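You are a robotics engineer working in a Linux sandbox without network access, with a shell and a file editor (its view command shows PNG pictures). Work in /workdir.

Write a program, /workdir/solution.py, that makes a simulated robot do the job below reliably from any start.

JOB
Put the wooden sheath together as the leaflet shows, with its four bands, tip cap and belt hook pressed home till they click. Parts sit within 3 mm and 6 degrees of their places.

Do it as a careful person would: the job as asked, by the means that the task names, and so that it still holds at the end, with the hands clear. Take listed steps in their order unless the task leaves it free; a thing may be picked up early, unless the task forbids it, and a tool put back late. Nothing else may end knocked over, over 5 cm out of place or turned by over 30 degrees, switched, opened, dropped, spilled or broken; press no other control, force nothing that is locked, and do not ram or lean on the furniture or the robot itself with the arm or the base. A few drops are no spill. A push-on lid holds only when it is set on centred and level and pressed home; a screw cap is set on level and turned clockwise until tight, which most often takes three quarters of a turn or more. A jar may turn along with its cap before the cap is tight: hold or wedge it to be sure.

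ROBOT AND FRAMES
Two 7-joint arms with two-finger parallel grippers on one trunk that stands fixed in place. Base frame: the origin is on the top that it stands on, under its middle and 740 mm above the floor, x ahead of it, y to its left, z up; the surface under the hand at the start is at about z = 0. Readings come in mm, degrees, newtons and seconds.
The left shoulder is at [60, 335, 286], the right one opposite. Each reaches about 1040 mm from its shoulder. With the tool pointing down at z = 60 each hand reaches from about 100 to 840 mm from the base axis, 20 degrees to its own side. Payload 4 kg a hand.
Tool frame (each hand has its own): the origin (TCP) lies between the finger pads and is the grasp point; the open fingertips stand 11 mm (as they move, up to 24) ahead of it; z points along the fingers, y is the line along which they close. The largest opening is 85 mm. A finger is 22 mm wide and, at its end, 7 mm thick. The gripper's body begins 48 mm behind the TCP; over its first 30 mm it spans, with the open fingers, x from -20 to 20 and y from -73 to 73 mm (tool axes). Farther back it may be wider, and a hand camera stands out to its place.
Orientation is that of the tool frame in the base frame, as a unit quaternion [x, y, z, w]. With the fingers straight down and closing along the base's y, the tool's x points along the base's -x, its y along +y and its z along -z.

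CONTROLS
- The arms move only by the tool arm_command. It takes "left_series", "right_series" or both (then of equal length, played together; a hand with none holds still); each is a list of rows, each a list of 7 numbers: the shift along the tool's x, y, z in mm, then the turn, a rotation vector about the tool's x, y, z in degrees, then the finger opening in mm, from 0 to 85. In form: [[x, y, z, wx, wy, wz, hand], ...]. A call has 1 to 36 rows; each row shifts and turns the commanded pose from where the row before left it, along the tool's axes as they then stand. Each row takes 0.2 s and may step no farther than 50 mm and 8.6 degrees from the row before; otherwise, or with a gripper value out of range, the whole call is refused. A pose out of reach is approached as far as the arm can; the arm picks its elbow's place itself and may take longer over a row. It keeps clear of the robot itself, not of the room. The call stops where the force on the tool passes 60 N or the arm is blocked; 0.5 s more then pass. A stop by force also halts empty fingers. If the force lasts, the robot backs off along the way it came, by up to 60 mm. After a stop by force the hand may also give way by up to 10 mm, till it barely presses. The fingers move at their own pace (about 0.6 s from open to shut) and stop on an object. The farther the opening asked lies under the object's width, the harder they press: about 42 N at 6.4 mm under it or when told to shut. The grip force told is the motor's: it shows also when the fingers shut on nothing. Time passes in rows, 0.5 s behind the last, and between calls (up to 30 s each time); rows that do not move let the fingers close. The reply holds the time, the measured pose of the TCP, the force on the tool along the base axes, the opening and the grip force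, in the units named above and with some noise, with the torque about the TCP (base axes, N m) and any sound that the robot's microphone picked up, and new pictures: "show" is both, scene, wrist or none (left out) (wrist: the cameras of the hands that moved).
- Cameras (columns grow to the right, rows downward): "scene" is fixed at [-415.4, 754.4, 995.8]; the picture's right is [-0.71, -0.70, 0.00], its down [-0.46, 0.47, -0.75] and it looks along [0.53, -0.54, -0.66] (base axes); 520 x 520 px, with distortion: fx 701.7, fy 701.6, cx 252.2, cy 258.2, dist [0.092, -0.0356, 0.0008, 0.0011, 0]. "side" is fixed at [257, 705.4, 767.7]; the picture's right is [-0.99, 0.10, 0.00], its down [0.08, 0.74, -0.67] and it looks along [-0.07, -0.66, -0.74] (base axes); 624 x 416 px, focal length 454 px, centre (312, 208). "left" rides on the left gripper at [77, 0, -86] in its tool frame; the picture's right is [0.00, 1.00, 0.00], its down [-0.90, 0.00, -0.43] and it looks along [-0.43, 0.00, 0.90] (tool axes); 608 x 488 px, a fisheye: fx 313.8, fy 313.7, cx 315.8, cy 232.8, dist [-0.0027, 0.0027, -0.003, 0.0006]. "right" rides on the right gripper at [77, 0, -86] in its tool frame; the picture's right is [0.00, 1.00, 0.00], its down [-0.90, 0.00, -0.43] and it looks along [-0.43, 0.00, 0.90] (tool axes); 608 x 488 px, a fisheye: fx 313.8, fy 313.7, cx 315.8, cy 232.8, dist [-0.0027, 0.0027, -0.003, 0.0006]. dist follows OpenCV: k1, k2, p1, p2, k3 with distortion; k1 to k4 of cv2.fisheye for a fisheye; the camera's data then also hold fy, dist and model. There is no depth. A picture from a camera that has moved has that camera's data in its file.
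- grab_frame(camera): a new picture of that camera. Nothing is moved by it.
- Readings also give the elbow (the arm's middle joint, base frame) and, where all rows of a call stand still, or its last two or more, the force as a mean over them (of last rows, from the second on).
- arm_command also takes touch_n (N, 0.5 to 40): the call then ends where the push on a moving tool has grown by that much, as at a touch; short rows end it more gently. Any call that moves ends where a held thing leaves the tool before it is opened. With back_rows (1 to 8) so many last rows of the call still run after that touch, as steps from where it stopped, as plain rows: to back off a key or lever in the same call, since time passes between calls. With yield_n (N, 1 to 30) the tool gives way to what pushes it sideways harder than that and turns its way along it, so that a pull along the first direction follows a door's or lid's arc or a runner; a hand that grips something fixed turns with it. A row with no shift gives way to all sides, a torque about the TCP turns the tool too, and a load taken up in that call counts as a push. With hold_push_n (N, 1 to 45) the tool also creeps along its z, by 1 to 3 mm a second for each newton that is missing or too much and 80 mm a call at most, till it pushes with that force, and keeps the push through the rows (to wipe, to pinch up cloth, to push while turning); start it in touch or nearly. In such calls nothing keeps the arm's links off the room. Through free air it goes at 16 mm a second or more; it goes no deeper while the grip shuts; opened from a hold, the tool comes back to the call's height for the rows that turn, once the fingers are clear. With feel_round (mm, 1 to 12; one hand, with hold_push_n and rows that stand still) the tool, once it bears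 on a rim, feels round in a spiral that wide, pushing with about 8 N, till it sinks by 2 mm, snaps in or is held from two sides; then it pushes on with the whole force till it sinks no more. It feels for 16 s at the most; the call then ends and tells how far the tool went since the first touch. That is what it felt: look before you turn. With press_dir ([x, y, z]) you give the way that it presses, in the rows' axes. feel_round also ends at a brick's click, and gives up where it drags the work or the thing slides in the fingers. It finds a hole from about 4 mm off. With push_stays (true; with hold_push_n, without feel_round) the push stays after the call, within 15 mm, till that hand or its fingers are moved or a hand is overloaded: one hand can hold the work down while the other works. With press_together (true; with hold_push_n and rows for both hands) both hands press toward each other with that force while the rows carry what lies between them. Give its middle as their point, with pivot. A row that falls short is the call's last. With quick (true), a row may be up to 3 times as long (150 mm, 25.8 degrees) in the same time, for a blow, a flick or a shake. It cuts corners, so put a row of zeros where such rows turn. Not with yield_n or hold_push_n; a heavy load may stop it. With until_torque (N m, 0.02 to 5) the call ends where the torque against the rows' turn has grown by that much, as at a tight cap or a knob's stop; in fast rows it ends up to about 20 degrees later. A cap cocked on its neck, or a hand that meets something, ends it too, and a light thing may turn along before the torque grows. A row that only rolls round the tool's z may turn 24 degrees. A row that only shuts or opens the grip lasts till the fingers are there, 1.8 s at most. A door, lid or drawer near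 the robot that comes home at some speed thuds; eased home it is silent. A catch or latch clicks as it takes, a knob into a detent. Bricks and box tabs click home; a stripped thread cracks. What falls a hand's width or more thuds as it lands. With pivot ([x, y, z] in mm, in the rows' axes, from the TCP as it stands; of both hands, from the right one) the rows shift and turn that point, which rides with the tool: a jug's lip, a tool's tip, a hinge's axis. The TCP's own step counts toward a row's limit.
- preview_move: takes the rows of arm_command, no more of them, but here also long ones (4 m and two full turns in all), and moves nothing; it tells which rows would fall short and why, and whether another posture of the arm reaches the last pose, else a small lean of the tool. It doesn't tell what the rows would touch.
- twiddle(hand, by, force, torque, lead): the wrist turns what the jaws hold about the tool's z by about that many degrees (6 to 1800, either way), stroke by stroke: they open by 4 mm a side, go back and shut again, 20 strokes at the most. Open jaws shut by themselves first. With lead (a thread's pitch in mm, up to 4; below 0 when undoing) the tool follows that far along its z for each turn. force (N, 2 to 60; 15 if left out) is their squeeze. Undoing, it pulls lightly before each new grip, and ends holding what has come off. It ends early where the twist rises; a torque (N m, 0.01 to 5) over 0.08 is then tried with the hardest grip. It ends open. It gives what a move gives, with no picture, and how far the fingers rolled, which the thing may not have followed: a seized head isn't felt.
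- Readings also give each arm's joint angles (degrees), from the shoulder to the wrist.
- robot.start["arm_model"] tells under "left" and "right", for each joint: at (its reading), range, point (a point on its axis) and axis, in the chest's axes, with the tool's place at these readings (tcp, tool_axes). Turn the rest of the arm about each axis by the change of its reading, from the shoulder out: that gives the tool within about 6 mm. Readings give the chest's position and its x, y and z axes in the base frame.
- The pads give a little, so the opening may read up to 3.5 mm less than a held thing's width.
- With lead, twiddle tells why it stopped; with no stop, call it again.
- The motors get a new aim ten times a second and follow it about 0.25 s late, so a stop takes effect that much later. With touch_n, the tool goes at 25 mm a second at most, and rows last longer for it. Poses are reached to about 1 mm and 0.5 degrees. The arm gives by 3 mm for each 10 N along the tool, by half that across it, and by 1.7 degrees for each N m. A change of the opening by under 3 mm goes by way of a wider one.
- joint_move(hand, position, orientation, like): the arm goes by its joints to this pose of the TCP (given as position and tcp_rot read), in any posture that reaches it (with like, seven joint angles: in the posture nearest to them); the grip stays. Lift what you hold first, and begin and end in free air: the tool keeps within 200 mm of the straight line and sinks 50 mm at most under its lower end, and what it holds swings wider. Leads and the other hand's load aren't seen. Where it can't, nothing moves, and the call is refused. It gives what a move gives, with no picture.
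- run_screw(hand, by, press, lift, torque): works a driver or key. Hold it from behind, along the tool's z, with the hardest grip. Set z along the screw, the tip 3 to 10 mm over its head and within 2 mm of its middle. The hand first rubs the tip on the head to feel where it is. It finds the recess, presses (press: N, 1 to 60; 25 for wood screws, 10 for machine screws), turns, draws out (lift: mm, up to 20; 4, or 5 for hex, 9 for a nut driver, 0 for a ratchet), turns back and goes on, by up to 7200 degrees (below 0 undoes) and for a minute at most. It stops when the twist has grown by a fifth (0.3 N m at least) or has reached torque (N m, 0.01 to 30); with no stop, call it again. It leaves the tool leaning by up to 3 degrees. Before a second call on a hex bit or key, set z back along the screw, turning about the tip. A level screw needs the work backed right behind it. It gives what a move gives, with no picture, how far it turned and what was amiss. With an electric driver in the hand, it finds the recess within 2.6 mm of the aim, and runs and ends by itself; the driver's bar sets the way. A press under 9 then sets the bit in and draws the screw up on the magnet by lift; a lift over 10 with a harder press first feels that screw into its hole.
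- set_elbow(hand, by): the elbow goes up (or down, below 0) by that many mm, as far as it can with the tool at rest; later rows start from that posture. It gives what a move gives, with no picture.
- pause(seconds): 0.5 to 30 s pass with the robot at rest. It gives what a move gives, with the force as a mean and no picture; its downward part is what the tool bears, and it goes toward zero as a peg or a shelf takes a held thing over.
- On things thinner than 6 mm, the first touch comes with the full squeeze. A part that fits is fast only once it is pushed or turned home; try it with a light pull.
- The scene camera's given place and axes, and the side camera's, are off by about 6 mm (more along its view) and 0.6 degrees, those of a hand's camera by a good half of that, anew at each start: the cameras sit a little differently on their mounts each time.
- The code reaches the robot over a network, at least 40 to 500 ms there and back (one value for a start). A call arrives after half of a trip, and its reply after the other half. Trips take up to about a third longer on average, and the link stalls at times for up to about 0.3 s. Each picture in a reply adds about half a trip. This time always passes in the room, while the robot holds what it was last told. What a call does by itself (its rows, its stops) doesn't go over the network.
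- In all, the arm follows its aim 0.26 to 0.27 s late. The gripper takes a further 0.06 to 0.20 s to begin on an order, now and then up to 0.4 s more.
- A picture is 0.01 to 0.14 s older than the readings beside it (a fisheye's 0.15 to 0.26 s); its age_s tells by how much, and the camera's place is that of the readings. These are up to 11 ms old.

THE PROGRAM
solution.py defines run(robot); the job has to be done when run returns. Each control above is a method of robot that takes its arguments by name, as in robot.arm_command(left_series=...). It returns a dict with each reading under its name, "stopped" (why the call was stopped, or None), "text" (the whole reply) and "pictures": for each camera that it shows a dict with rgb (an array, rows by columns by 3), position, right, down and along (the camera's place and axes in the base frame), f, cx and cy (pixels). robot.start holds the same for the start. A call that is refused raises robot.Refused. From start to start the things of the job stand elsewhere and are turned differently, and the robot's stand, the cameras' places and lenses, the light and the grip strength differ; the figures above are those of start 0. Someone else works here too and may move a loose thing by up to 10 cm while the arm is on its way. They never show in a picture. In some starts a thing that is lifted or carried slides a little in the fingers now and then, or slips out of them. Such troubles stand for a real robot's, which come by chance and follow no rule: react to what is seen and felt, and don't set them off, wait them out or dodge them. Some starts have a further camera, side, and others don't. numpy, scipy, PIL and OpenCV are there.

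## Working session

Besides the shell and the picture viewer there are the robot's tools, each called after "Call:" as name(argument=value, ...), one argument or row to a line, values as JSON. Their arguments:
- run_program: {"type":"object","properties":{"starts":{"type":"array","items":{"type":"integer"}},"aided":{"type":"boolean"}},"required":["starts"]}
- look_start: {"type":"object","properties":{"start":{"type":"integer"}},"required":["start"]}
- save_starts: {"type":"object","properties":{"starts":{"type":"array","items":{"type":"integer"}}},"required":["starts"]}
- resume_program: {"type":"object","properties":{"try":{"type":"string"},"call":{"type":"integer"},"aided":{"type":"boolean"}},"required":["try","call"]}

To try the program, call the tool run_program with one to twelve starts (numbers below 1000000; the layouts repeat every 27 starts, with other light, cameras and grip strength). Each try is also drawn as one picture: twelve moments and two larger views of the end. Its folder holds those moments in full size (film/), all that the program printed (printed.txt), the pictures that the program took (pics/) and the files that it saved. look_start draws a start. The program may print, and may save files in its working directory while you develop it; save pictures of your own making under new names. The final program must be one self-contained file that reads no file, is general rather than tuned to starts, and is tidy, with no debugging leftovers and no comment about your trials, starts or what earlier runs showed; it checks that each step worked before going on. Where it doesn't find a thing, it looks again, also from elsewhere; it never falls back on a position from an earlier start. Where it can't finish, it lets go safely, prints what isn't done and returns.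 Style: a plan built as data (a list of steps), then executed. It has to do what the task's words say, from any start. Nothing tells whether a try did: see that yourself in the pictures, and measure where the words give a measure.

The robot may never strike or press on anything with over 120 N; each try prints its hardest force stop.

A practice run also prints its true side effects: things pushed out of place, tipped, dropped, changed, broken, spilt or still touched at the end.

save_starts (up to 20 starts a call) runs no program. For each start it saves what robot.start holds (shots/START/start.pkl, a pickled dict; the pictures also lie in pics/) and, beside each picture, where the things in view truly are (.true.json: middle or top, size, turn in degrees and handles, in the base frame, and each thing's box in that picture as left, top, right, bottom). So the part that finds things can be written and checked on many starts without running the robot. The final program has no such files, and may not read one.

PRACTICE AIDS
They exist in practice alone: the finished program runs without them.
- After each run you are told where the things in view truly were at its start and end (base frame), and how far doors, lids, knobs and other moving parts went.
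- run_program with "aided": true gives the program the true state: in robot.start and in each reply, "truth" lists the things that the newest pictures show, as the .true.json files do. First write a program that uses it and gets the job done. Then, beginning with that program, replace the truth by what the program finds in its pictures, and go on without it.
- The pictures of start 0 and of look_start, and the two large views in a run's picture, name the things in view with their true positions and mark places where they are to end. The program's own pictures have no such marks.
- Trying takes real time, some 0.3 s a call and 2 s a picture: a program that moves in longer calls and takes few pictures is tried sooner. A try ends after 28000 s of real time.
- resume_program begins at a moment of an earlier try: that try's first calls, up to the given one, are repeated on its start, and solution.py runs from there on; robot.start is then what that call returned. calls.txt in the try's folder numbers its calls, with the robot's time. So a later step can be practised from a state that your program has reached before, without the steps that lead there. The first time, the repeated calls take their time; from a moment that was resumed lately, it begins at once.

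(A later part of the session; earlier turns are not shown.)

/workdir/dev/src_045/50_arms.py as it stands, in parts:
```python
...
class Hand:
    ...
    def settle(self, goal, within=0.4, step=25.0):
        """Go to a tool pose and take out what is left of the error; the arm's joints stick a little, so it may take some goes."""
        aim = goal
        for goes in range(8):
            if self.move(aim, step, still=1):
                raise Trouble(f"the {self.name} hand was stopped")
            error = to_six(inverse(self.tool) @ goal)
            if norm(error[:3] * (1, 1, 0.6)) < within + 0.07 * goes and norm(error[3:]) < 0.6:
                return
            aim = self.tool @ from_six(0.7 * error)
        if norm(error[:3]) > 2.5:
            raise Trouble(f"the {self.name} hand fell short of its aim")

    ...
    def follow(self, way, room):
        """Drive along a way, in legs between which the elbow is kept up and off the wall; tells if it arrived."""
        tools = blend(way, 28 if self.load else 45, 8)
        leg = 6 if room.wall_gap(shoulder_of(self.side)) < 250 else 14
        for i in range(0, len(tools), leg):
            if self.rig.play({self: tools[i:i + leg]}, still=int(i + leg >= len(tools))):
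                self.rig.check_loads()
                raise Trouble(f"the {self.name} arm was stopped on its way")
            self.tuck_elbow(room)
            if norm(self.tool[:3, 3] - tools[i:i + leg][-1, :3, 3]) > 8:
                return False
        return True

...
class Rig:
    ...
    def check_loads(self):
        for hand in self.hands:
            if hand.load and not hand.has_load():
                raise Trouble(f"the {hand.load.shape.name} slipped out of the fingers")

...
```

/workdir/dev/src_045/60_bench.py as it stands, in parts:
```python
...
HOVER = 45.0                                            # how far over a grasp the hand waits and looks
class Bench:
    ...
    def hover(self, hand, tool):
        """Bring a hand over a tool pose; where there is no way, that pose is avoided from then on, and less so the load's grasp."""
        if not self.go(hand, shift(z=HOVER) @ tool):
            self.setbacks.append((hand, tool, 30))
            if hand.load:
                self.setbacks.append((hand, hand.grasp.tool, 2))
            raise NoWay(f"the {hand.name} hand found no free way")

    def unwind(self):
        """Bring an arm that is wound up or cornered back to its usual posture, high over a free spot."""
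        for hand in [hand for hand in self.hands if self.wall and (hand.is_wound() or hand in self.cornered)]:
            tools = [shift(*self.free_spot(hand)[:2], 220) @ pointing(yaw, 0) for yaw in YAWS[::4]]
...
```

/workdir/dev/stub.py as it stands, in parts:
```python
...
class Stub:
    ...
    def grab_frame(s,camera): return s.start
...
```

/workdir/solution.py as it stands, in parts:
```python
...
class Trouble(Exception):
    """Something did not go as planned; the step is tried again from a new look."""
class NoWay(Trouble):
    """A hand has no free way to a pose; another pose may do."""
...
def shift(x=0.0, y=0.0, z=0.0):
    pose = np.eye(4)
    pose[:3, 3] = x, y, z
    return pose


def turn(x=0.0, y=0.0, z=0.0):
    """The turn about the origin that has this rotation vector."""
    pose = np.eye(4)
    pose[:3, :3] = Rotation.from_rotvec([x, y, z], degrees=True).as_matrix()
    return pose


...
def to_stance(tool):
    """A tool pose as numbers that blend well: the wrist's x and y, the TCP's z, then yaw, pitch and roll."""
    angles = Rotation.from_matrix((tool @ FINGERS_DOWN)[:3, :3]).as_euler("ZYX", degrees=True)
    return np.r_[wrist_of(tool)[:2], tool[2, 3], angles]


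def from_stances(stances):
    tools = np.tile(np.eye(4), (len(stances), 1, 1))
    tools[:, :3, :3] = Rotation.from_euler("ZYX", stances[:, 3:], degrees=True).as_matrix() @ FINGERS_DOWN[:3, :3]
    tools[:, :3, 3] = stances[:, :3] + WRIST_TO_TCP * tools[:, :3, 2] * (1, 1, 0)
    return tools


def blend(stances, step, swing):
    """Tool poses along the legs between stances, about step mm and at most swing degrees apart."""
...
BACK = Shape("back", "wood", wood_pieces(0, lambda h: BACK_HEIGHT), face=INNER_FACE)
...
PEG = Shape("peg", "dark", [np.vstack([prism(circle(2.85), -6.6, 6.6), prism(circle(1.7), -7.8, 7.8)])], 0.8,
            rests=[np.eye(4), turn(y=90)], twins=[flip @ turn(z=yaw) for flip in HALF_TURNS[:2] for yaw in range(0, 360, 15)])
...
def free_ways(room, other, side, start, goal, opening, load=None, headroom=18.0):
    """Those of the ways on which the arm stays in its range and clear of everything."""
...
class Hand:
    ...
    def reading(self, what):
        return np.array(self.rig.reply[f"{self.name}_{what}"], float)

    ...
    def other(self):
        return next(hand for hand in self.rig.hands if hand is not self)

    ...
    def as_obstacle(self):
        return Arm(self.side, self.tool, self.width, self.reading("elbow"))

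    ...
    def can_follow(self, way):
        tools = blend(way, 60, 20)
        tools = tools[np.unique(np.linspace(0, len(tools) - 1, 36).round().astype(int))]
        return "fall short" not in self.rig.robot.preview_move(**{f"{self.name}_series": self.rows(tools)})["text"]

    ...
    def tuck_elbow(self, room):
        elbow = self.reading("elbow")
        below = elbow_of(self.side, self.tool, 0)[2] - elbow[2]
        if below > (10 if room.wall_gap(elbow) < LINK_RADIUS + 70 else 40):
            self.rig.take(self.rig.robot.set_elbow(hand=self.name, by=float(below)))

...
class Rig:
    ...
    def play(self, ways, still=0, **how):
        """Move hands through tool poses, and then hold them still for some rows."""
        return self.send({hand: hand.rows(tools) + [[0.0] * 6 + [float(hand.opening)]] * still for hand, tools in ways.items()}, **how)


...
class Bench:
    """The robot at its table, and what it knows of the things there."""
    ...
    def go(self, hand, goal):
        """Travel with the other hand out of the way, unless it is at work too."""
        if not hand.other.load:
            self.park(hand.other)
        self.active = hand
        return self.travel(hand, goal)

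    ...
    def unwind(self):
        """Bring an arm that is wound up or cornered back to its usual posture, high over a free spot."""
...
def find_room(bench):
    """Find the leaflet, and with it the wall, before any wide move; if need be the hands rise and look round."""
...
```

Call:
run_program(
  starts=[223],
  aided=true,
)

```text
start 223: the program ran to its end; ended at 116 s after 49 calls; force stops 0; side effects: none; picture: runs/047_start223/film.png
truly, at the start (base frame, mm): sheath back middle [174.0, -82.0, 6.0], turned -106.0 degrees; carved sheath front middle [269.0, -122.0, 9.0], turned -90.0 degrees; sheath peg middle [251.0, 78.0, 8.0], turned 148.0 degrees; sheath peg middle [334.0, 150.0, 8.0], turned -83.0 degrees; sheath peg middle [99.0, 24.0, 8.0], turned 18.0 degrees; brass band middle [194.0, -383.0, 16.0], turned 92.0 degrees; brass band middle [170.0, -334.0, 15.0], turned -94.0 degrees; brass band middle [126.0, -459.0, 14.0], turned -60.0 degrees; brass band middle [240.0, -338.0, 13.0], turned -138.0 degrees; brass tip cap middle [299.0, -494.0, 12.0], turned 47.0 degrees; belt hook middle [185.0, 295.0, 14.0], turned 37.0 degrees; sheath leaflet middle [482.0, -14.0, 133.0], turned -99.0 degrees
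truly, at the end (base frame, mm): sheath back middle [168.0, -139.0, 6.0], turned -144.0 degrees; carved sheath front middle [269.0, -122.0, 9.0], turned -90.0 degrees; sheath peg middle [251.0, 78.0, 8.0], turned 148.0 degrees; sheath peg middle [334.0, 150.0, 8.0], turned -83.0 degrees; sheath peg middle [99.0, 24.0, 8.0], turned 18.0 degrees; brass band middle [194.0, -383.0, 16.0], turned 92.0 degrees; brass band middle [170.0, -334.0, 15.0], turned -94.0 degrees; brass band middle [126.0, -459.0, 14.0], turned -60.0 degrees; brass band middle [240.0, -338.0, 13.0], turned -138.0 degrees; brass tip cap middle [299.0, -494.0, 12.0], turned 47.0 degrees; belt hook middle [185.0, 295.0, 14.0], turned 37.0 degrees; sheath leaflet middle [482.0, -14.0, 133.0], turned -99.0 degrees
 39 3.8 None [290.  99. 232. 113.  41.  -0.] [ 28.  16. -21. 121. -62.   9.  80.] [168. 283. 690.]
28 39 3.6 None [270.  94.  66.  90.  58.  -0.] [  5.  84. -68. 129. -15. -41.  94.] [476. 306. 336.]
go (124, -150, 71, 60, -32) (270, 92, 67, 90, 58) True
way [[123.0, -149.0, 71.0, 60.0, -32.0, -0.0], [123.0, -149.0, 71.0, 60.0, -32.0, -0.0], [270.0, 92.0, 67.0, 90.0, 58.0, -0.0], [270.0, 92.0, 67.0, 90.0, 58.0, -0.0]]
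0 18 3.8 None [243.  47.  67.  84.  41.  -0.] [ 46.  42. -15. 127.  40. -26.  -0.] [258. 132. 603.]
14 18 1.8 None [269.  93.  67.  90.  58.   0.] [ 40.  53. -11. 130.  37. -54.  10.] [315. 118. 539.]
go (378, 124, 71, -146, -32) (390, 512, 67, 90, 58) True
way [[375.0, 125.0, 71.0, -146.0, -32.0, 0.0], [375.0, 125.0, 160.0, -146.0, -32.0, 0.0], [390.0, 512.0, 160.0, -270.0, 58.0, -0.0], [390.0, 512.0, 67.0, -270.0, 58.0, -0.0]]
0 41 3.8 None [384. 245. 159. 176.  -5.   1.] [ -2.  17. -21. 119.   6.  50. -18.] [181. 337. 690.]
14 41 3.6 None [383. 403. 161. 124.  33.  -1.] [-54.  34. -57. 123.  -2.  20.  64.] [190. 522. 635.]
28 41 3.5 None [391. 512.  67.  90.  58.   0.] [-50.  58. -29. 119. -38.  45. 152.] [289. 605. 513.]
go (124, -150, 71, 60, -32) (390, 512, 67, 90, 58) True
way [[124.0, -150.0, 71.0, 60.0, -32.0, 0.0], [124.0, -150.0, 110.0, 60.0, -32.0, 0.0], [390.0, 512.0, 110.0, 90.0, 58.0, -0.0], [390.0, 512.0, 67.0, 90.0, 58.0, -0.0]]
0 24 3.9 None [285. 248. 109.  78.  22.  -0.] [ 10.  18. -12. 141. -47.  25. 124.] [188. 314. 685.]
14 24 3.0 None [387. 512.  69.  90.  58.  -0.] [-39.  53. -13. 120. -51.  54. 166.] [320. 543. 539.]
go (378, 124, 71, -146, -32) (134, 56, 67, 120, 58) True
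way [[380.0, 124.0, 72.0, -146.0, -32.0, -0.0], [380.0, 124.0, 72.0, -146.0, -32.0, -0.0], [134.0, 56.0, 67.0, -240.0, 58.0, 0.0], [134.0, 56.0, 67.0, -240.0, 58.0, 0.0]]
0 27 3.9 None [249.  91.  70. 165.  15.   0.] [ 82.  31.  42. 133. -54.  16.  19.] [ 98. 112. 642.]
14 27 3.6 None [134.  53.  67. 120.  58.  -0.] [ 65.  54. -13. 136. -18. -69.   8.] [208.  24. 539.]
go (124, -150, 71, 60, -32) (134, 56, 67, 120, 58) True
way [[124.0, -151.0, 72.0, 60.0, -32.0, 0.0], [124.0, -151.0, 110.0, 60.0, -32.0, 0.0], [134.0, 56.0, 110.0, 120.0, 58.0, 0.0], [134.0, 56.0, 67.0, 120.0, 58.0, 0.0]]
0 23 3.9 None [132. -22. 110.  98.  25.   0.] [ 80.  28.   3. 121. -25.   8.  28.] [ 98. 140. 658.]
14 23 2.8 None [134.  59.  67. 120.  58.   0.] [ 63.  55. -15. 137. -17. -71.  10.] [222.  29. 530.]
go (124, -150, 71, 60, -32) (254, 476, 67, 120, 58) True
no way
```

```bash
cd /workdir; cp solution.py dev/exp_047.py; cp dev/final_045.py solution.py; ls runs/047*/pics
```

```text
000_left.json
000_left.png
000_right.json
000_right.png
000_scene.json
000_scene.png
000_side.json
000_side.png
```

```bash
cd /workdir; head -6 runs/047_start223/printed.txt; cp dev/final_045.py solution.py; cat >> solution.py <<'E'


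def run(robot):
    np.set_printoptions(suppress=True, precision=0, linewidth=200)
    bench = Bench(robot)
    find_room(bench)
    hand = bench.hands[0]
    hand.opening = 43.0
    tool_of = lambda *s: from_stances(np.array([[*s, 0]], float))[0]
    A, B = (378, 124, 71, -146, -32), (124, -150, 71, 60, -32)
    G = (270, 92, 67, 90, 58)
    for start, goal, level in [(A, G, 0), (A, G, 160), (B, G, 110), (B, G, 160)]:
        try:
            bench.unwind()
            print("go", start, goal, bench.go(hand, tool_of(*start)))
            room = bench.room(hand)
            way = next(w for w in free_ways(room, hand.other.as_obstacle(), 1, hand.tool, tool_of(*goal), 43) if w[1][2] >= level)
            print("way", np.round(way[1]).tolist(), hand.can_follow(way))
            tools = blend(way, 28, 8)
            for i in range(0, len(tools), 14):
                t = bench.rig.reply["time"]
                stopped = bench.rig.play({hand: tools[i:i + 14]}, still=int(i + 14 >= len(tools)))
                print(i, len(tools), round(bench.rig.reply["time"] - t, 1), stopped, to_stance(hand.tool), hand.reading("joint angles"), hand.reading("elbow"))
                if stopped:
                    print(bench.rig.reply["text"][:300])
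                    robot.grab_frame(camera="scene"); robot.grab_frame(camera="side")
                    break
                hand.tuck_elbow(room)
        except Exception as e:
            print("trouble", e, bench.rig.reply["text"][:300])
E
```

```text
go (378, 124, 71, -146, -32) (270, 92, 67, 90, 58) True
way [[377.0, 125.0, 71.0, -146.0, -32.0, -0.0], [377.0, 125.0, 230.0, -146.0, -32.0, -0.0], [270.0, 92.0, 230.0, -270.0, 58.0, -0.0], [270.0, 92.0, 67.0, -270.0, 58.0, -0.0]]
0 39 3.9 None [347. 115. 230. 177.  -6.   0.] [ 75.  15.  47. 110. -14.  66. -19.] [ 97. 226. 693.]
14 39 3.8 None [290.  99. 232. 113.  41.  -0.] [ 28.  16. -21. 121. -62.   9.  80.] [168. 283. 690.]
28 39 3.6 None [270.  94.  66.  90.  58.  -0.] [  5.  84. -68. 129. -15. -41.  94.] [476. 306. 336.]
go (124, -150, 71, 60, -32) (270, 92, 67, 90, 58) True
```

Call:
run_program(
  starts=[223],
  aided=true,
)

```text
start 223: the program ran to its end; ended at 77 s after 33 calls; force stops 0; side effects: none; picture: runs/048_start223/film.png
truly, at the start (base frame, mm): sheath back middle [174.0, -82.0, 6.0], turned -106.0 degrees; carved sheath front middle [269.0, -122.0, 9.0], turned -90.0 degrees; sheath peg middle [251.0, 78.0, 8.0], turned 148.0 degrees; sheath peg middle [334.0, 150.0, 8.0], turned -83.0 degrees; sheath peg middle [99.0, 24.0, 8.0], turned 18.0 degrees; brass band middle [194.0, -383.0, 16.0], turned 92.0 degrees; brass band middle [170.0, -334.0, 15.0], turned -94.0 degrees; brass band middle [126.0, -459.0, 14.0], turned -60.0 degrees; brass band middle [240.0, -338.0, 13.0], turned -138.0 degrees; brass tip cap middle [299.0, -494.0, 12.0], turned 47.0 degrees; belt hook middle [185.0, 295.0, 14.0], turned 37.0 degrees; sheath leaflet middle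 [482.0, -14.0, 133.0], turned -99.0 degrees
truly, at the end (base frame, mm): sheath back middle [174.0, -82.0, 6.0], turned -106.0 degrees; carved sheath front middle [269.0, -122.0, 9.0], turned -90.0 degrees; sheath peg middle [251.0, 78.0, 8.0], turned 148.0 degrees; sheath peg middle [334.0, 150.0, 8.0], turned -83.0 degrees; sheath peg middle [99.0, 24.0, 8.0], turned 18.0 degrees; brass band middle [194.0, -383.0, 16.0], turned 92.0 degrees; brass band middle [170.0, -334.0, 15.0], turned -94.0 degrees; brass band middle [126.0, -459.0, 14.0], turned -60.0 degrees; brass band middle [240.0, -338.0, 13.0], turned -138.0 degrees; brass tip cap middle [299.0, -494.0, 12.0], turned 47.0 degrees; belt hook middle [185.0, 295.0, 14.0], turned 37.0 degrees; sheath leaflet middle [482.0, -14.0, 133.0], turned -99.0 degrees
go (378, 124, 71, -146, -32) (270, 92, 67, 90, 58) True
way [378.0, 126.0, 160.0, -146.0, -32.0, -0.0] True
0 35 3.9 None [338. 113. 162. 168.   1.   0.] [ 74.  21.  47. 117. -20.  48.  -4.] [112. 181. 675.]
14 35 3.8 None [282.  96. 161. 104.  48.   0.] [  8.  42. -55. 127. -23. -20.  60.] [334. 300. 604.]
28 35 2.4 None [268.  93.  65.  90.  58.  -0.] [ 34.  55. -19. 130.  34. -51.  18.] [347. 142. 528.]
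go (378, 124, 71, -146, -32) (270, 92, 67, 90, 58) True
way [378.0, 125.0, 160.0, -146.0, -32.0, 0.0] True
0 35 4.0 None [338. 114. 160. 168.   1.   0.] [ 30.  18. -10. 116.   5.  45. -30.] [173. 269. 686.]
14 35 3.6 None [281.  95. 159. 104.  48.   0.] [ 28.  31. -25. 128.  29. -21.  -0.] [254. 235. 645.]
28 35 2.3 None [272.  93.  66.  90.  58.  -0.] [ 33.  55. -20. 130.  34. -50.  18.] [349. 146. 526.]
go (124, -150, 71, 60, -32) (270, 92, 67, 90, 58) True
way [123.0, -152.0, 110.0, 60.0, -32.0, -0.0] True
0 20 3.9 None [235.  30. 110.  83.  35.   0.] [ 34.  36. -36. 123.  24.  -3.  15.] [268. 197. 628.]
14 20 2.2 None [269.  92.  67.  90.  58.  -0.] [ 28.  57. -28. 130.  29. -47.  26.] [376. 172. 518.]
go (124, -150, 71, 60, -32) (270, 92, 67, 90, 58) True
way [123.0, -149.0, 160.0, 60.0, -32.0, -0.0] True
0 24 4.0 None [216.  -1. 159.  79.  24.  -0.] [ 41.  25. -31. 116.  -0.  22.  34.] [198. 220. 665.]
14 24 3.0 None [268.  92.  68.  90.  58.   0.] [ 16.  66. -47. 130.  13. -40.  52.] [430. 233. 461.]
```

```bash
cd /workdir; cp solution.py dev/exp_048.py; cp dev/final_045.py solution.py; ls runs/048*/pics; grep -n "NoWay" src/*.py
```

```text
000_left.json
000_left.png
000_right.json
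000_right.png
000_scene.json
000_scene.png
000_side.json
000_side.png
src/00_head.py:22:class NoWay(Trouble):
src/60_bench.py:97:            raise NoWay(f"the {hand.name} hand found no free way")
src/70_handling.py:203:        except NoWay:
```

```bash
cd /workdir; for b in 039 040 041 042 043 044 045; do echo -n "$b built $(date -r dev/final_$b.py +%H:%M 2>/dev/null) ends: "; for d in runs/${b}_*; do echo -n "$(date -r $d/printed.txt +%H:%M)/$(wc -l < $d/calls.txt) "; done; echo; echo -n "   first pics: "; for d in runs/${b}_*; do echo -n "$(date -r $d/pics/000_left.png +%H:%M) "; done; echo; done; cat src/00_head.py
```

```text
039 built  ends: 14:39/774 14:41/802 15:00/1402 14:43/827 14:41/832 15:16/2678 14:40/772 14:46/936 14:40/845 14:47/1099 14:45/838 14:44/921 
   first pics: 00:00 00:00 00:00 00:00 00:00 00:00 00:00 00:00 00:00 00:00 00:00 00:00 
040 built  ends: 15:52/848 15:49/744 15:45/842 15:55/948 16:12/2272 15:57/997 15:47/734 15:47/596 15:52/818 15:51/803 15:53/793 15:50/653 
   first pics: 00:00 00:00 00:00 00:00 00:00 00:00 00:00 00:00 00:00 00:00 00:00 00:00 
041 built  ends: 16:50/738 16:52/681 16:53/911 16:52/778 16:53/826 16:50/717 16:52/758 16:49/702 16:55/962 16:55/830 16:59/990 16:51/784 
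   first pics: 00:00 00:00 00:00 00:00 00:00 00:00 00:00 00:00 00:00 00:00 00:00 00:00 
042 built  ends: 17:36/739 17:34/773 17:33/725 17:40/1015 17:32/672 17:37/917 17:37/825 17:36/851 17:31/690 17:35/786 17:37/789 17:50/1448 
   first pics: 00:00 00:00 00:00 00:00 00:00 00:00 00:00 00:00 00:00 00:00 00:00 00:00 
043 built 18:48 ends: 18:24/686 18:22/626 18:24/677 18:22/708 18:46/1311 18:25/701 18:26/781 18:27/768 18:30/814 18:33/957 18:31/825 18:20/647 
   first pics: 00:00 00:00 00:00 00:00 00:00 00:00 00:00 00:00 00:00 00:00 00:00 00:00 
044 built  ends: 19:08/852 19:09/744 19:08/705 
   first pics: 00:00 00:00 00:00 
045 built 19:26 ends: 19:55/1083 20:04/1470 19:50/826 19:55/1085 19:49/863 19:44/697 19:45/705 19:50/913 20:02/1390 19:46/678 19:48/747 19:46/696 
   first pics: 00:00 00:00 00:00 00:00 00:00 00:00 00:00 00:00 00:00 00:00 00:00 00:00 
"""Put the banded sheath together: pegs, front, four bands, tip cap and belt hook.

Lengths are in mm, angles in degrees, forces in N; a pose is a 4 x 4 matrix in the base frame.
The file goes from the bottom up: geometry, the parts' shapes, seeing, the arms, the skills, the plan.
"""
import functools
import itertools
import re
from dataclasses import dataclass, replace

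import cv2
import numpy as np
from scipy.optimize import least_squares, linear_sum_assignment
from scipy.spatial import ConvexHull, cKDTree
from scipy.spatial.transform import Rotation


class Trouble(Exception):
    """Something did not go as planned; the step is tried again from a new look."""


class NoWay(Trouble):
    """A hand has no free way to a pose; another pose may do."""
```

```bash
cd /workdir; python - <<'E'
def sub(f,a,b):
    s=open(f).read(); assert s.count(a)==1,(f,a); open(f,'w').write(s.replace(a,b))
sub('src/50_arms.py','raise Trouble(f"the {self.name} arm was stopped on its way")','raise NoWay(f"the {self.name} arm was stopped on its way")')
sub('src/50_arms.py','''                raise Trouble(f"the {self.name} hand was stopped")''','''                self.rig.check_loads()
                raise Trouble(f"the {self.name} hand was stopped")''')
sub('src/60_bench.py','''        if not self.go(hand, shift(z=HOVER) @ tool):
            self.setbacks.append((hand, tool, 30))
            if hand.load:
                self.setbacks.append((hand, hand.grasp.tool, 2))
            raise NoWay(f"the {hand.name} hand found no free way")
''','''        try:
            if not self.go(hand, shift(z=HOVER) @ tool):
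                raise NoWay(f"the {hand.name} hand found no free way")
        except NoWay:
            self.setbacks.append((hand, tool, 30))
            if hand.load:
                self.setbacks.append((hand, hand.grasp.tool, 2))
            raise
''')
E
./build.sh; diff dev/final_045.py solution.py; cp solution.py dev/final_049.py; md5sum solution.py; cd dev; for s in 7 18 22; do OMP_NUM_THREADS=1 timeout 80 python kin.py 0 $s & done; wait
```

```text
945a946
>                 self.rig.check_loads()
990c991
<                 raise Trouble(f"the {self.name} arm was stopped on its way")
---
>                 raise NoWay(f"the {self.name} arm was stopped on its way")
1220c1221,1224
<         if not self.go(hand, shift(z=HOVER) @ tool):
---
>         try:
>             if not self.go(hand, shift(z=HOVER) @ tool):
>                 raise NoWay(f"the {hand.name} hand found no free way")
>         except NoWay:
1224c1228
<             raise NoWay(f"the {hand.name} hand found no free way")
---
>             raise
bf3fa2c2f1c497fa414c30575a40662b  solution.py
22 22 OK  12s rows 2236 takes 4 0 1 7 1 2 2 2 1 1 worst 0.9 [] 
7 7 OK  14s rows 2833 takes 4 0 1 8 2 2 2 2 2 1 worst 3.3 [] 
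18 18 OK  15s rows 2324 takes 5 1 1 7 1 2 2 1 1 1 worst 2.1 ['put peg 4 in: no way was found to move the peg'] 
```

Call:
run_program(
  starts=[234,235,236,237,238,239,240,241,242,250],
)

```text
start 234: the program ran to its end; ended at 1499 s after 812 calls; force stops 0; side effects: none; picture: runs/049_start234/film.png
truly, at the start (base frame, mm): sheath back middle [223.0, -23.0, 6.0], turned -104.0 degrees; carved sheath front middle [342.0, -41.0, 9.0], turned -96.0 degrees; sheath peg middle [383.0, 157.0, 8.0], turned 2.0 degrees; sheath peg middle [153.0, -86.0, 8.0], turned 88.0 degrees; sheath peg middle [227.0, 153.0, 3.0], turned -13.0 degrees; sheath peg middle [254.0, 78.0, 8.0], turned 160.0 degrees; brass band middle [359.0, -387.0, 16.0], turned 108.0 degrees; brass band middle [84.0, -214.0, 15.0], turned -60.0 degrees; brass band middle [159.0, -277.0, 14.0], turned -118.0 degrees; brass band middle [339.0, -296.0, 13.0], turned -107.0 degrees; brass tip cap middle [295.0, -442.0, 12.0], turned 113.0 degrees; belt hook middle [126.0, 32.0, 14.0], turned 149.0 degrees; sheath leaflet middle [545.0, -121.0, 133.0], turned -93.0 degrees
truly, at the end (base frame, mm): sheath back middle [356.0, -79.0, 7.0], turned -161.0 degrees; carved sheath front middle [356.0, -79.0, 22.0], turned -91.0 degrees; sheath peg middle [372.0, 50.0, 14.0], turned 32.0 degrees; brass band middle [350.0, 7.0, 16.0], turned -126.0 degrees; brass band middle [349.0, -58.0, 15.0], turned -44.0 degrees; brass band middle [348.0, -123.0, 14.0], turned -164.0 degrees; brass band middle [347.0, -183.0, 13.0], turned -141.0 degrees; brass tip cap middle [345.0, -248.0, 12.0], turned -4.0 degrees; belt hook middle [351.0, 41.0, 37.0], turned -92.0 degrees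; sheath leaflet middle [545.0, -121.0, 133.0], turned -93.0 degrees
put peg 4 in: no way was found to move the peg
slide tip cap on: the tip cap is not where it was
The sheath is put together.

start 235: the program ran to its end; ended at 894 s after 603 calls; force stops 0; side effects: none; picture: runs/049_start235/film.png
truly, at the start (base frame, mm): sheath back middle [227.0, 26.0, 6.0], turned -105.0 degrees; carved sheath front middle [323.0, 28.0, 9.0], turned -92.0 degrees; sheath peg middle [385.0, 10.0, 8.0], turned 92.0 degrees; sheath peg middle [200.0, 367.0, 8.0], turned -92.0 degrees; sheath peg middle [379.0, 261.0, 8.0], turned 58.0 degrees; sheath peg middle [143.0, 7.0, 8.0], turned 41.0 degrees; brass band middle [377.0, -340.0, 16.0], turned 72.0 degrees; brass band middle [213.0, -195.0, 15.0], turned -100.0 degrees; brass band middle [240.0, -331.0, 14.0], turned -64.0 degrees; brass band middle [295.0, -285.0, 13.0], turned -127.0 degrees; brass tip cap middle [380.0, -413.0, 12.0], turned 62.0 degrees; belt hook middle [143.0, 222.0, 14.0], turned 57.0 degrees; sheath leaflet middle [548.0, -59.0, 133.0], turned -92.0 degrees
truly, at the end (base frame, mm): sheath back middle [372.0, 22.0, 7.0], turned -169.0 degrees; carved sheath front middle [372.0, 22.0, 22.0], turned -93.0 degrees; brass band middle [369.0, 109.0, 16.0], turned -164.0 degrees; brass band middle [366.0, 44.0, 15.0], turned -148.0 degrees; brass band middle [362.0, -21.0, 14.0], turned -173.0 degrees; brass band middle [359.0, -81.0, 13.0], turned -8.0 degrees; brass tip cap middle [356.0, -146.0, 13.0], turned 179.0 degrees; belt hook middle [371.0, 143.0, 37.0], turned -94.0 degrees; sheath leaflet middle [548.0, -59.0, 133.0], turned -92.0 degrees
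The sheath is put together.

start 236: the program ran to its end; ended at 1070 s after 770 calls; force stops 0; side effects: none; picture: runs/049_start236/film.png
truly, at the start (base frame, mm): sheath back middle [374.0, -73.0, 6.0], turned -12.0 degrees; carved sheath front middle [393.0, 24.0, 9.0], turned -2.0 degrees; sheath peg middle [70.0, 85.0, 8.0], turned 165.0 degrees; sheath peg middle [371.0, -214.0, 8.0], turned -27.0 degrees; sheath peg middle [259.0, -100.0, 19.0], turned -155.0 degrees; sheath peg middle [159.0, -78.0, 8.0], turned 31.0 degrees; brass band middle [724.0, 114.0, 16.0], turned -161.0 degrees; brass band middle [642.0, -170.0, 15.0], turned -3.0 degrees; brass band middle [609.0, -74.0, 14.0], turned -26.0 degrees; brass band middle [674.0, -52.0, 13.0], turned -56.0 degrees; brass tip cap middle [768.0, -86.0, 12.0], turned 162.0 degrees; belt hook middle [146.0, -152.0, 14.0], turned -82.0 degrees; sheath leaflet middle [375.0, 221.0, 133.0], turned 9.0 degrees
truly, at the end (base frame, mm): sheath back middle [513.0, -220.0, 7.0], turned -169.0 degrees; carved sheath front middle [513.0, -220.0, 22.0], turned -93.0 degrees; brass band middle [509.0, -134.0, 16.0], turned -160.0 degrees; brass band middle [506.0, -199.0, 15.0], turned -15.0 degrees; brass band middle [504.0, -264.0, 14.0], turned -174.0 degrees; brass band middle [501.0, -324.0, 13.0], turned -177.0 degrees; brass tip cap middle [498.0, -388.0, 12.0], turned -4.0 degrees; belt hook middle [511.0, -99.0, 37.0], turned -92.0 degrees; sheath leaflet middle [375.0, 221.0, 133.0], turned 9.0 degrees
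The sheath is put together.

start 237: the program ran to its end; ended at 1513 s after 858 calls; force stops 0; side effects: none; picture: runs/049_start237/film.png
truly, at the start (base frame, mm): sheath back middle [225.0, 3.0, 6.0], turned -105.0 degrees; carved sheath front middle [341.0, -29.0, 9.0], turned -84.0 degrees; sheath peg middle [216.0, -42.0, 19.0], turned 131.0 degrees; sheath peg middle [179.0, 359.0, 8.0], turned 143.0 degrees; sheath peg middle [266.0, 235.0, 8.0], turned 1.0 degrees; sheath peg middle [214.0, 40.0, 19.0], turned -159.0 degrees; brass band middle [325.0, -299.0, 16.0], turned 89.0 degrees; brass band middle [160.0, -200.0, 15.0], turned -82.0 degrees; brass band middle [230.0, -353.0, 14.0], turned -120.0 degrees; brass band middle [242.0, -230.0, 13.0], turned -113.0 degrees; brass tip cap middle [138.0, -253.0, 12.0], turned 90.0 degrees; belt hook middle [117.0, -40.0, 14.0], turned -37.0 degrees; sheath leaflet middle [545.0, 103.0, 133.0], turned -80.0 degrees
truly, at the end (base frame, mm): sheath back middle [358.0, -13.0, 7.0], turned -180.0 degrees; carved sheath front middle [358.0, -13.0, 22.0], turned -90.0 degrees; brass band middle [350.0, 73.0, 16.0], turned -178.0 degrees; brass band middle [350.0, 8.0, 15.0], turned 180.0 degrees; brass band middle [350.0, -57.0, 14.0], turned -1.0 degrees; brass band middle [351.0, -117.0, 13.0], turned 0.0 degrees; brass tip cap middle [351.0, -182.0, 12.0], turned 1.0 degrees; belt hook middle [350.0, 107.0, 37.0], turned -90.0 degrees; sheath leaflet middle [545.0, 103.0, 133.0], turned -80.0 degrees
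slide band 1 on: the band 1 slipped out of the fingers
slide tip cap on: the sheath did not come up
The sheath is put together.

start 238: the program ran to its end; ended at 1154 s after 645 calls; force stops 0; side effects: none; picture: runs/049_start238/film.png
truly, at the start (base frame, mm): sheath back middle [227.0, 76.0, 6.0], turned -102.0 degrees; carved sheath front middle [336.0, 66.0, 9.0], turned -90.0 degrees; sheath peg middle [111.0, 70.0, 8.0], turned -148.0 degrees; sheath peg middle [208.0, 107.0, 19.0], turned -180.0 degrees; sheath peg middle [163.0, 142.0, 8.0], turned -153.0 degrees; sheath peg middle [397.0, 122.0, 8.0], turned -161.0 degrees; brass band middle [435.0, -249.0, 16.0], turned 106.0 degrees; brass band middle [225.0, -141.0, 15.0], turned -129.0 degrees; brass band middle [263.0, -247.0, 14.0], turned -83.0 degrees; brass band middle [293.0, -202.0, 13.0], turned -121.0 degrees; brass tip cap middle [255.0, -346.0, 12.0], turned 121.0 degrees; belt hook middle [418.0, 361.0, 14.0], turned 65.0 degrees; sheath leaflet middle [542.0, 12.0, 133.0], turned -82.0 degrees
truly, at the end (base frame, mm): sheath back middle [353.0, 37.0, 7.0], turned -156.0 degrees; carved sheath front middle [354.0, 37.0, 22.0], turned -92.0 degrees; brass band middle [349.0, 124.0, 16.0], turned -147.0 degrees; brass band middle [347.0, 59.0, 15.0], turned -24.0 degrees; brass band middle [344.0, -6.0, 14.0], turned -11.0 degrees; brass band middle [342.0, -66.0, 13.0], turned -16.0 degrees; brass tip cap middle [339.0, -131.0, 12.0], turned -5.0 degrees; belt hook middle [351.0, 158.0, 37.0], turned -92.0 degrees; sheath leaflet middle [542.0, 12.0, 133.0], turned -82.0 degrees
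The sheath is put together.

start 239: the program ran to its end; ended at 1252 s after 745 calls; force stops 0; side effects: none; picture: runs/049_start239/film.png
truly, at the start (base frame, mm): sheath back middle [245.0, 113.0, 6.0], turned -99.0 degrees; carved sheath front middle [361.0, 75.0, 9.0], turned -91.0 degrees; sheath peg middle [315.0, 316.0, 8.0], turned -40.0 degrees; sheath peg middle [214.0, 177.0, 19.0], turned 3.0 degrees; sheath peg middle [237.0, 449.0, 8.0], turned 161.0 degrees; sheath peg middle [111.0, 114.0, 8.0], turned -72.0 degrees; brass band middle [392.0, -204.0, 16.0], turned 115.0 degrees; brass band middle [157.0, -44.0, 15.0], turned -68.0 degrees; brass band middle [122.0, -112.0, 14.0], turned -110.0 degrees; brass band middle [415.0, -121.0, 13.0], turned -137.0 degrees; brass tip cap middle [190.0, -269.0, 12.0], turned 89.0 degrees; belt hook middle [163.0, 282.0, 14.0], turned -58.0 degrees; sheath leaflet middle [561.0, 139.0, 133.0], turned -92.0 degrees
truly, at the end (base frame, mm): sheath back middle [350.0, 103.0, 7.0], turned -58.0 degrees; carved sheath front middle [350.0, 104.0, 22.0], turned -93.0 degrees; brass band middle [347.0, 190.0, 16.0], turned -79.0 degrees; brass band middle [344.0, 125.0, 15.0], turned -104.0 degrees; brass band middle [341.0, 60.0, 14.0], turned -78.0 degrees; brass band middle [338.0, 0.0, 13.0], turned -16.0 degrees; brass tip cap middle [335.0, -65.0, 13.0], turned -180.0 degrees; belt hook middle [348.0, 225.0, 37.0], turned -93.0 degrees; sheath leaflet middle [561.0, 139.0, 133.0], turned -92.0 degrees
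slide tip cap on: the tip cap is stuck on the sheath
The sheath is put together.

start 240: the program ran to its end; ended at 1206 s after 740 calls; force stops 0; side effects: none; picture: runs/049_start240/film.png
truly, at the start (base frame, mm): sheath back middle [233.0, 5.0, 6.0], turned -105.0 degrees; carved sheath front middle [324.0, -23.0, 9.0], turned -90.0 degrees; sheath peg middle [269.0, 226.0, 8.0], turned 166.0 degrees; sheath peg middle [326.0, 240.0, 8.0], turned 36.0 degrees; sheath peg middle [157.0, 49.0, 8.0], turned -166.0 degrees; sheath peg middle [117.0, 106.0, 8.0], turned 77.0 degrees; brass band middle [192.0, -358.0, 16.0], turned 88.0 degrees; brass band middle [96.0, -157.0, 15.0], turned -70.0 degrees; brass band middle [239.0, -275.0, 14.0], turned -82.0 degrees; brass band middle [299.0, -234.0, 13.0], turned -128.0 degrees; brass tip cap middle [263.0, -422.0, 12.0], turned 91.0 degrees; belt hook middle [335.0, 380.0, 14.0], turned 170.0 degrees; sheath leaflet middle [554.0, 38.0, 133.0], turned -108.0 degrees
truly, at the end (base frame, mm): sheath back middle [336.0, 42.0, 7.0], turned -151.0 degrees; carved sheath front middle [336.0, 42.0, 22.0], turned -91.0 degrees; brass band middle [330.0, 129.0, 16.0], turned -148.0 degrees; brass band middle [329.0, 64.0, 15.0], turned -28.0 degrees; brass band middle [328.0, -1.0, 14.0], turned -8.0 degrees; brass band middle [327.0, -61.0, 13.0], turned -44.0 degrees; brass tip cap middle [325.0, -126.0, 13.0], turned -179.0 degrees; belt hook middle [330.0, 163.0, 37.0], turned -91.0 degrees; sheath leaflet middle [554.0, 38.0, 133.0], turned -108.0 degrees
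The sheath is put together.

start 241: the program ran to its end; ended at 1179 s after 818 calls; force stops 0; side effects: none; picture: runs/049_start241/film.png
truly, at the start (base frame, mm): sheath back middle [237.0, -2.0, 6.0], turned -103.0 degrees; carved sheath front middle [340.0, -17.0, 9.0], turned -91.0 degrees; sheath peg middle [299.0, 289.0, 8.0], turned -5.0 degrees; sheath peg middle [161.0, -10.0, 8.0], turned -77.0 degrees; sheath peg middle [163.0, -40.0, 8.0], turned 44.0 degrees; sheath peg middle [241.0, -2.0, 19.0], turned 169.0 degrees; brass band middle [327.0, -377.0, 16.0], turned 71.0 degrees; brass band middle [209.0, -247.0, 15.0], turned -62.0 degrees; brass band middle [158.0, -356.0, 14.0], turned -76.0 degrees; brass band middle [350.0, -265.0, 13.0], turned -144.0 degrees; brass tip cap middle [197.0, -421.0, 12.0], turned 97.0 degrees; belt hook middle [261.0, 315.0, 14.0], turned 113.0 degrees; sheath leaflet middle [503.0, 58.0, 133.0], turned -92.0 degrees
truly, at the end (base frame, mm): sheath back middle [338.0, -140.0, 7.0], turned -14.0 degrees; carved sheath front middle [339.0, -140.0, 22.0], turned -91.0 degrees; brass band middle [332.0, -54.0, 16.0], turned -27.0 degrees; brass band middle [331.0, -119.0, 15.0], turned -41.0 degrees; brass band middle [330.0, -184.0, 14.0], turned -173.0 degrees; brass band middle [329.0, -244.0, 13.0], turned -176.0 degrees; brass tip cap middle [328.0, -309.0, 12.0], turned -179.0 degrees; belt hook middle [333.0, -19.0, 37.0], turned -92.0 degrees; sheath leaflet middle [503.0, 58.0, 133.0], turned -92.0 degrees
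The sheath is put together.

start 242: the program ran to its end; ended at 1685 s after 1072 calls; force stops 0; side effects: none; picture: runs/049_start242/film.png
truly, at the start (base frame, mm): sheath back middle [626.0, 72.0, 6.0], turned 169.0 degrees; carved sheath front middle [558.0, -63.0, 9.0], turned -168.0 degrees; sheath peg middle [715.0, 220.0, 8.0], turned -117.0 degrees; sheath peg middle [650.0, 143.0, 8.0], turned 136.0 degrees; sheath peg middle [684.0, 101.0, 19.0], turned 130.0 degrees; sheath peg middle [666.0, 216.0, 8.0], turned 58.0 degrees; brass band middle [293.0, -21.0, 16.0], turned 10.0 degrees; brass band middle [334.0, 104.0, 15.0], turned -167.0 degrees; brass band middle [263.0, 153.0, 14.0], turned 162.0 degrees; brass band middle [330.0, 38.0, 13.0], turned 133.0 degrees; brass tip cap middle [291.0, -97.0, 12.0], turned -35.0 degrees; belt hook middle [811.0, -26.0, 14.0], turned -4.0 degrees; sheath leaflet middle [593.0, -270.0, 133.0], turned 179.0 degrees
truly, at the end (base frame, mm): sheath back middle [554.0, 173.0, 7.0], turned 176.0 degrees; carved sheath front middle [555.0, 172.0, 22.0], turned 109.0 degrees; brass band middle [589.0, 94.0, 16.0], turned 159.0 degrees; brass band middle [568.0, 155.0, 15.0], turned 36.0 degrees; brass band middle [547.0, 217.0, 14.0], turned 32.0 degrees; brass band middle [528.0, 273.0, 13.0], turned 158.0 degrees; brass tip cap middle [507.0, 335.0, 13.0], turned 21.0 degrees; belt hook middle [601.0, 61.0, 37.0], turned 108.0 degrees; sheath leaflet middle [593.0, -270.0, 133.0], turned 179.0 degrees
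slide band 1 on: the sheath is not where it was
slide band 1 on: the sheath is not where it was
press band 2 home: the sheath is not where it was
press band 2 home: the left hand found no free way
The sheath is put together.

start 250: the program ran to its end; ended at 1451 s after 857 calls; force stops 0; side effects: none; picture: runs/049_start250/film.png
truly, at the start (base frame, mm): sheath back middle [174.0, -82.0, 6.0], turned -106.0 degrees; carved sheath front middle [269.0, -122.0, 9.0], turned -90.0 degrees; sheath peg middle [99.0, 24.0, 8.0], turned 18.0 degrees; brass band middle [194.0, -383.0, 16.0], turned 92.0 degrees; brass band middle [170.0, -334.0, 15.0], turned -94.0 degrees; brass band middle [126.0, -459.0, 14.0], turned -60.0 degrees; brass band middle [240.0, -338.0, 13.0], turned -138.0 degrees; brass tip cap middle [299.0, -494.0, 12.0], turned 47.0 degrees; belt hook middle [185.0, 295.0, 14.0], turned 37.0 degrees; sheath leaflet middle [482.0, -14.0, 133.0], turned -99.0 degrees
truly, at the end (base frame, mm): sheath back middle [324.0, 53.0, 7.0], turned 112.0 degrees; carved sheath front middle [324.0, 53.0, 22.0], turned 79.0 degrees; brass band middle [315.0, -33.0, 16.0], turned 50.0 degrees; brass band middle [327.0, 31.0, 15.0], turned 12.0 degrees; brass band middle [339.0, 95.0, 14.0], turned 159.0 degrees; brass band middle [351.0, 153.0, 13.0], turned 161.0 degrees; brass tip cap middle [363.0, 217.0, 12.0], turned -13.0 degrees; belt hook middle [309.0, -67.0, 37.0], turned 79.0 degrees; sheath leaflet middle [482.0, -14.0, 133.0], turned -99.0 degrees
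The sheath is put together.
```

```bash
cd /workdir; cat dev/endcheck.py; cat <<'E' | python dev/endcheck.py
234 -91 356 -79 7 356 -79 22 350 7 16 349 -58 15 348 -123 14 347 -183 13 345 -248 12 351 41 37
235 -93 372 22 7 372 22 22 369 109 16 366 44 15 362 -21 14 359 -81 13 356 -146 13 371 143 37
236 -93 513 -220 7 513 -220 22 509 -134 16 506 -199 15 504 -264 14 501 -324 13 498 -388 12 511 -99 37
237 -90 358 -13 7 358 -13 22 350 73 16 350 8 15 350 -57 14 351 -117 13 351 -182 12 350 107 37
238 -92 353 37 7 354 37 22 349 124 16 347 59 15 344 -6 14 342 -66 13 339 -131 12 351 158 37
239 -93 350 103 7 350 104 22 347 190 16 344 125 15 341 60 14 338 0 13 335 -65 13 348 225 37
240 -91 336 42 7 336 42 22 330 129 16 329 64 15 328 -1 14 327 -61 13 325 -126 13 330 163 37
241 -91 338 -140 7 339 -140 22 332 -54 16 331 -119 15 330 -184 14 329 -244 13 328 -309 12 333 -19 37
242 109 554 173 7 555 172 22 589 94 16 568 155 15 547 217 14 528 273 13 507 335 13 601 61 37
250 79 324 53 7 324 53 22 315 -33 16 327 31 15 339 95 14 351 153 13 363 217 12 309 -67 37
E
python - <<'E'
import solution as S, numpy as np
print('holes',np.array(S.HOLES).tolist(),'back middle',S.BACK.middle,'peg middle',S.PEG.middle)
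print('peg in 234, sheath frame:',(S.turn(z=91)[:3,:3]@np.array([372-356,50+79,14-7.])+S.BACK.middle).round(1))
import cv2
ims=[]
for n in (234,235,236,237,238,239,240,241,242,250):
    import glob
    im=cv2.imread(sorted(glob.glob(f'runs/049_start{n}/film/*.png'))[-1]); im=cv2.resize(im,(390,390),interpolation=cv2.INTER_AREA); cv2.putText(im,str(n),(4,24),0,.9,(0,255,255),2); ims.append(im)
cv2.imwrite('pics/ends049.png',np.vstack([np.hstack(ims[:5]),np.hstack(ims[5:])]))
E
md5sum solution.py dev/final_049.py runs/049_start250/solution.py; grep -c "^def run" solution.py; grep -nE "open\(|pickle|truth|imwrite|savez|np\.load" solution.py; grep -n "print(" solution.py
```

```text
import sys, numpy as np
# start yaw | back front b1 b2 b3 b4 cap hook (x y z each)
for line in sys.stdin:
    v = list(map(float, line.split())); s, yaw, p = int(v[0]), v[1], np.array(v[2:]).reshape(-1, 3)
    u = p[6, :2] - p[2, :2]; u /= np.linalg.norm(u); n = np.array([-u[1], u[0]])
    rel = np.c_[(p[:, :2] - p[0, :2]) @ u, (p[:, :2] - p[0, :2]) @ n, p[:, 2]]
    nom = np.array([(0, 0, 7.4), (0, 0, 22), (-86.5, -7.3, 16), (-21.5, -7.3, 15), (43.5, -7.3, 14), (103.5, -7.3, 13), (168.5, -7.3, 12.5), (-120.5, -7.3, 37)])
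    print(s, 'worst off %.1f mm' % np.linalg.norm(rel - nom, axis=1).max(), 'front yaw off %.1f' % ((np.degrees(np.arctan2(u[1], u[0])) - yaw + 180) % 360 - 180))
234 worst off 0.9 mm front yaw off -0.1
235 worst off 0.5 mm front yaw off 0.1
236 worst off 1.0 mm front yaw off 0.5
237 worst off 1.0 mm front yaw off 0.2
238 worst off 1.0 mm front yaw off -0.2
239 worst off 1.3 mm front yaw off 0.3
240 worst off 1.1 mm front yaw off -0.1
241 worst off 1.0 mm front yaw off 0.1
242 worst off 1.4 mm front yaw off -0.2
250 worst off 0.8 mm front yaw off 0.1
holes [[35.0, 20.5], [35.0, -20.5], [232.0, 14.8], [232.0, -14.8]] back middle [164.     7.25   5.5 ] peg middle [0. 0. 0.]
peg in 234, sheath frame: [34.7 21.  12.5]
bf3fa2c2f1c497fa414c30575a40662b  solution.py
bf3fa2c2f1c497fa414c30575a40662b  dev/final_049.py
bf3fa2c2f1c497fa414c30575a40662b  runs/049_start250/solution.py
1
2461:        print(f"{name}: {trouble}")
2502:    print("Not done: " + ", ".join(left) if left else "The sheath is put together.")
```

View /workdir/pics/ends049.png

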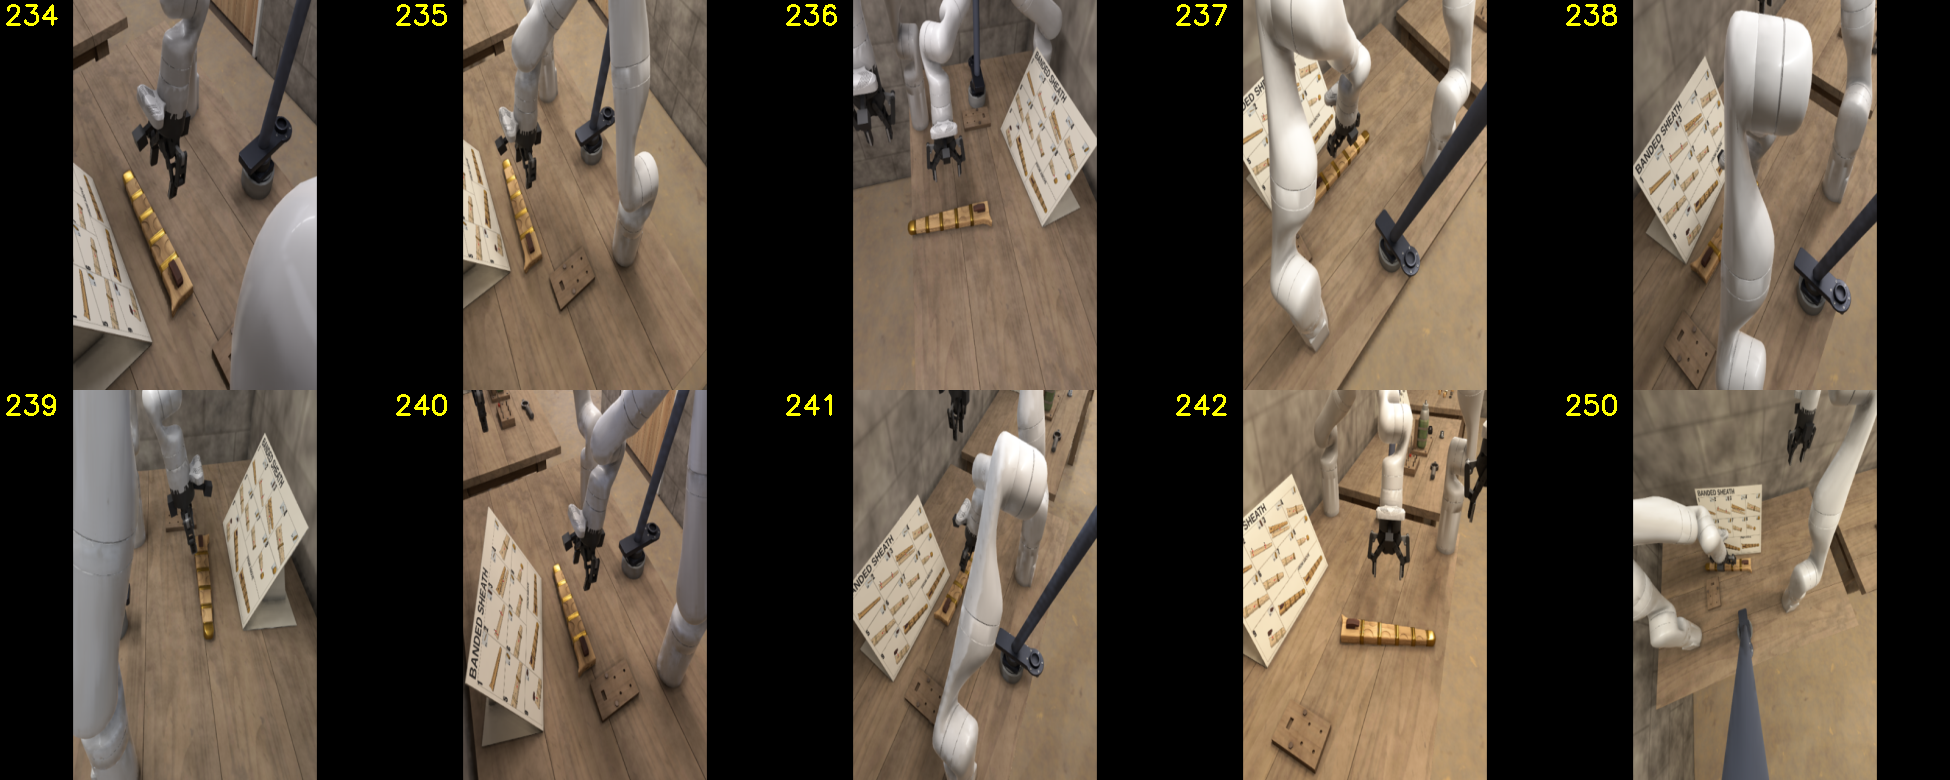

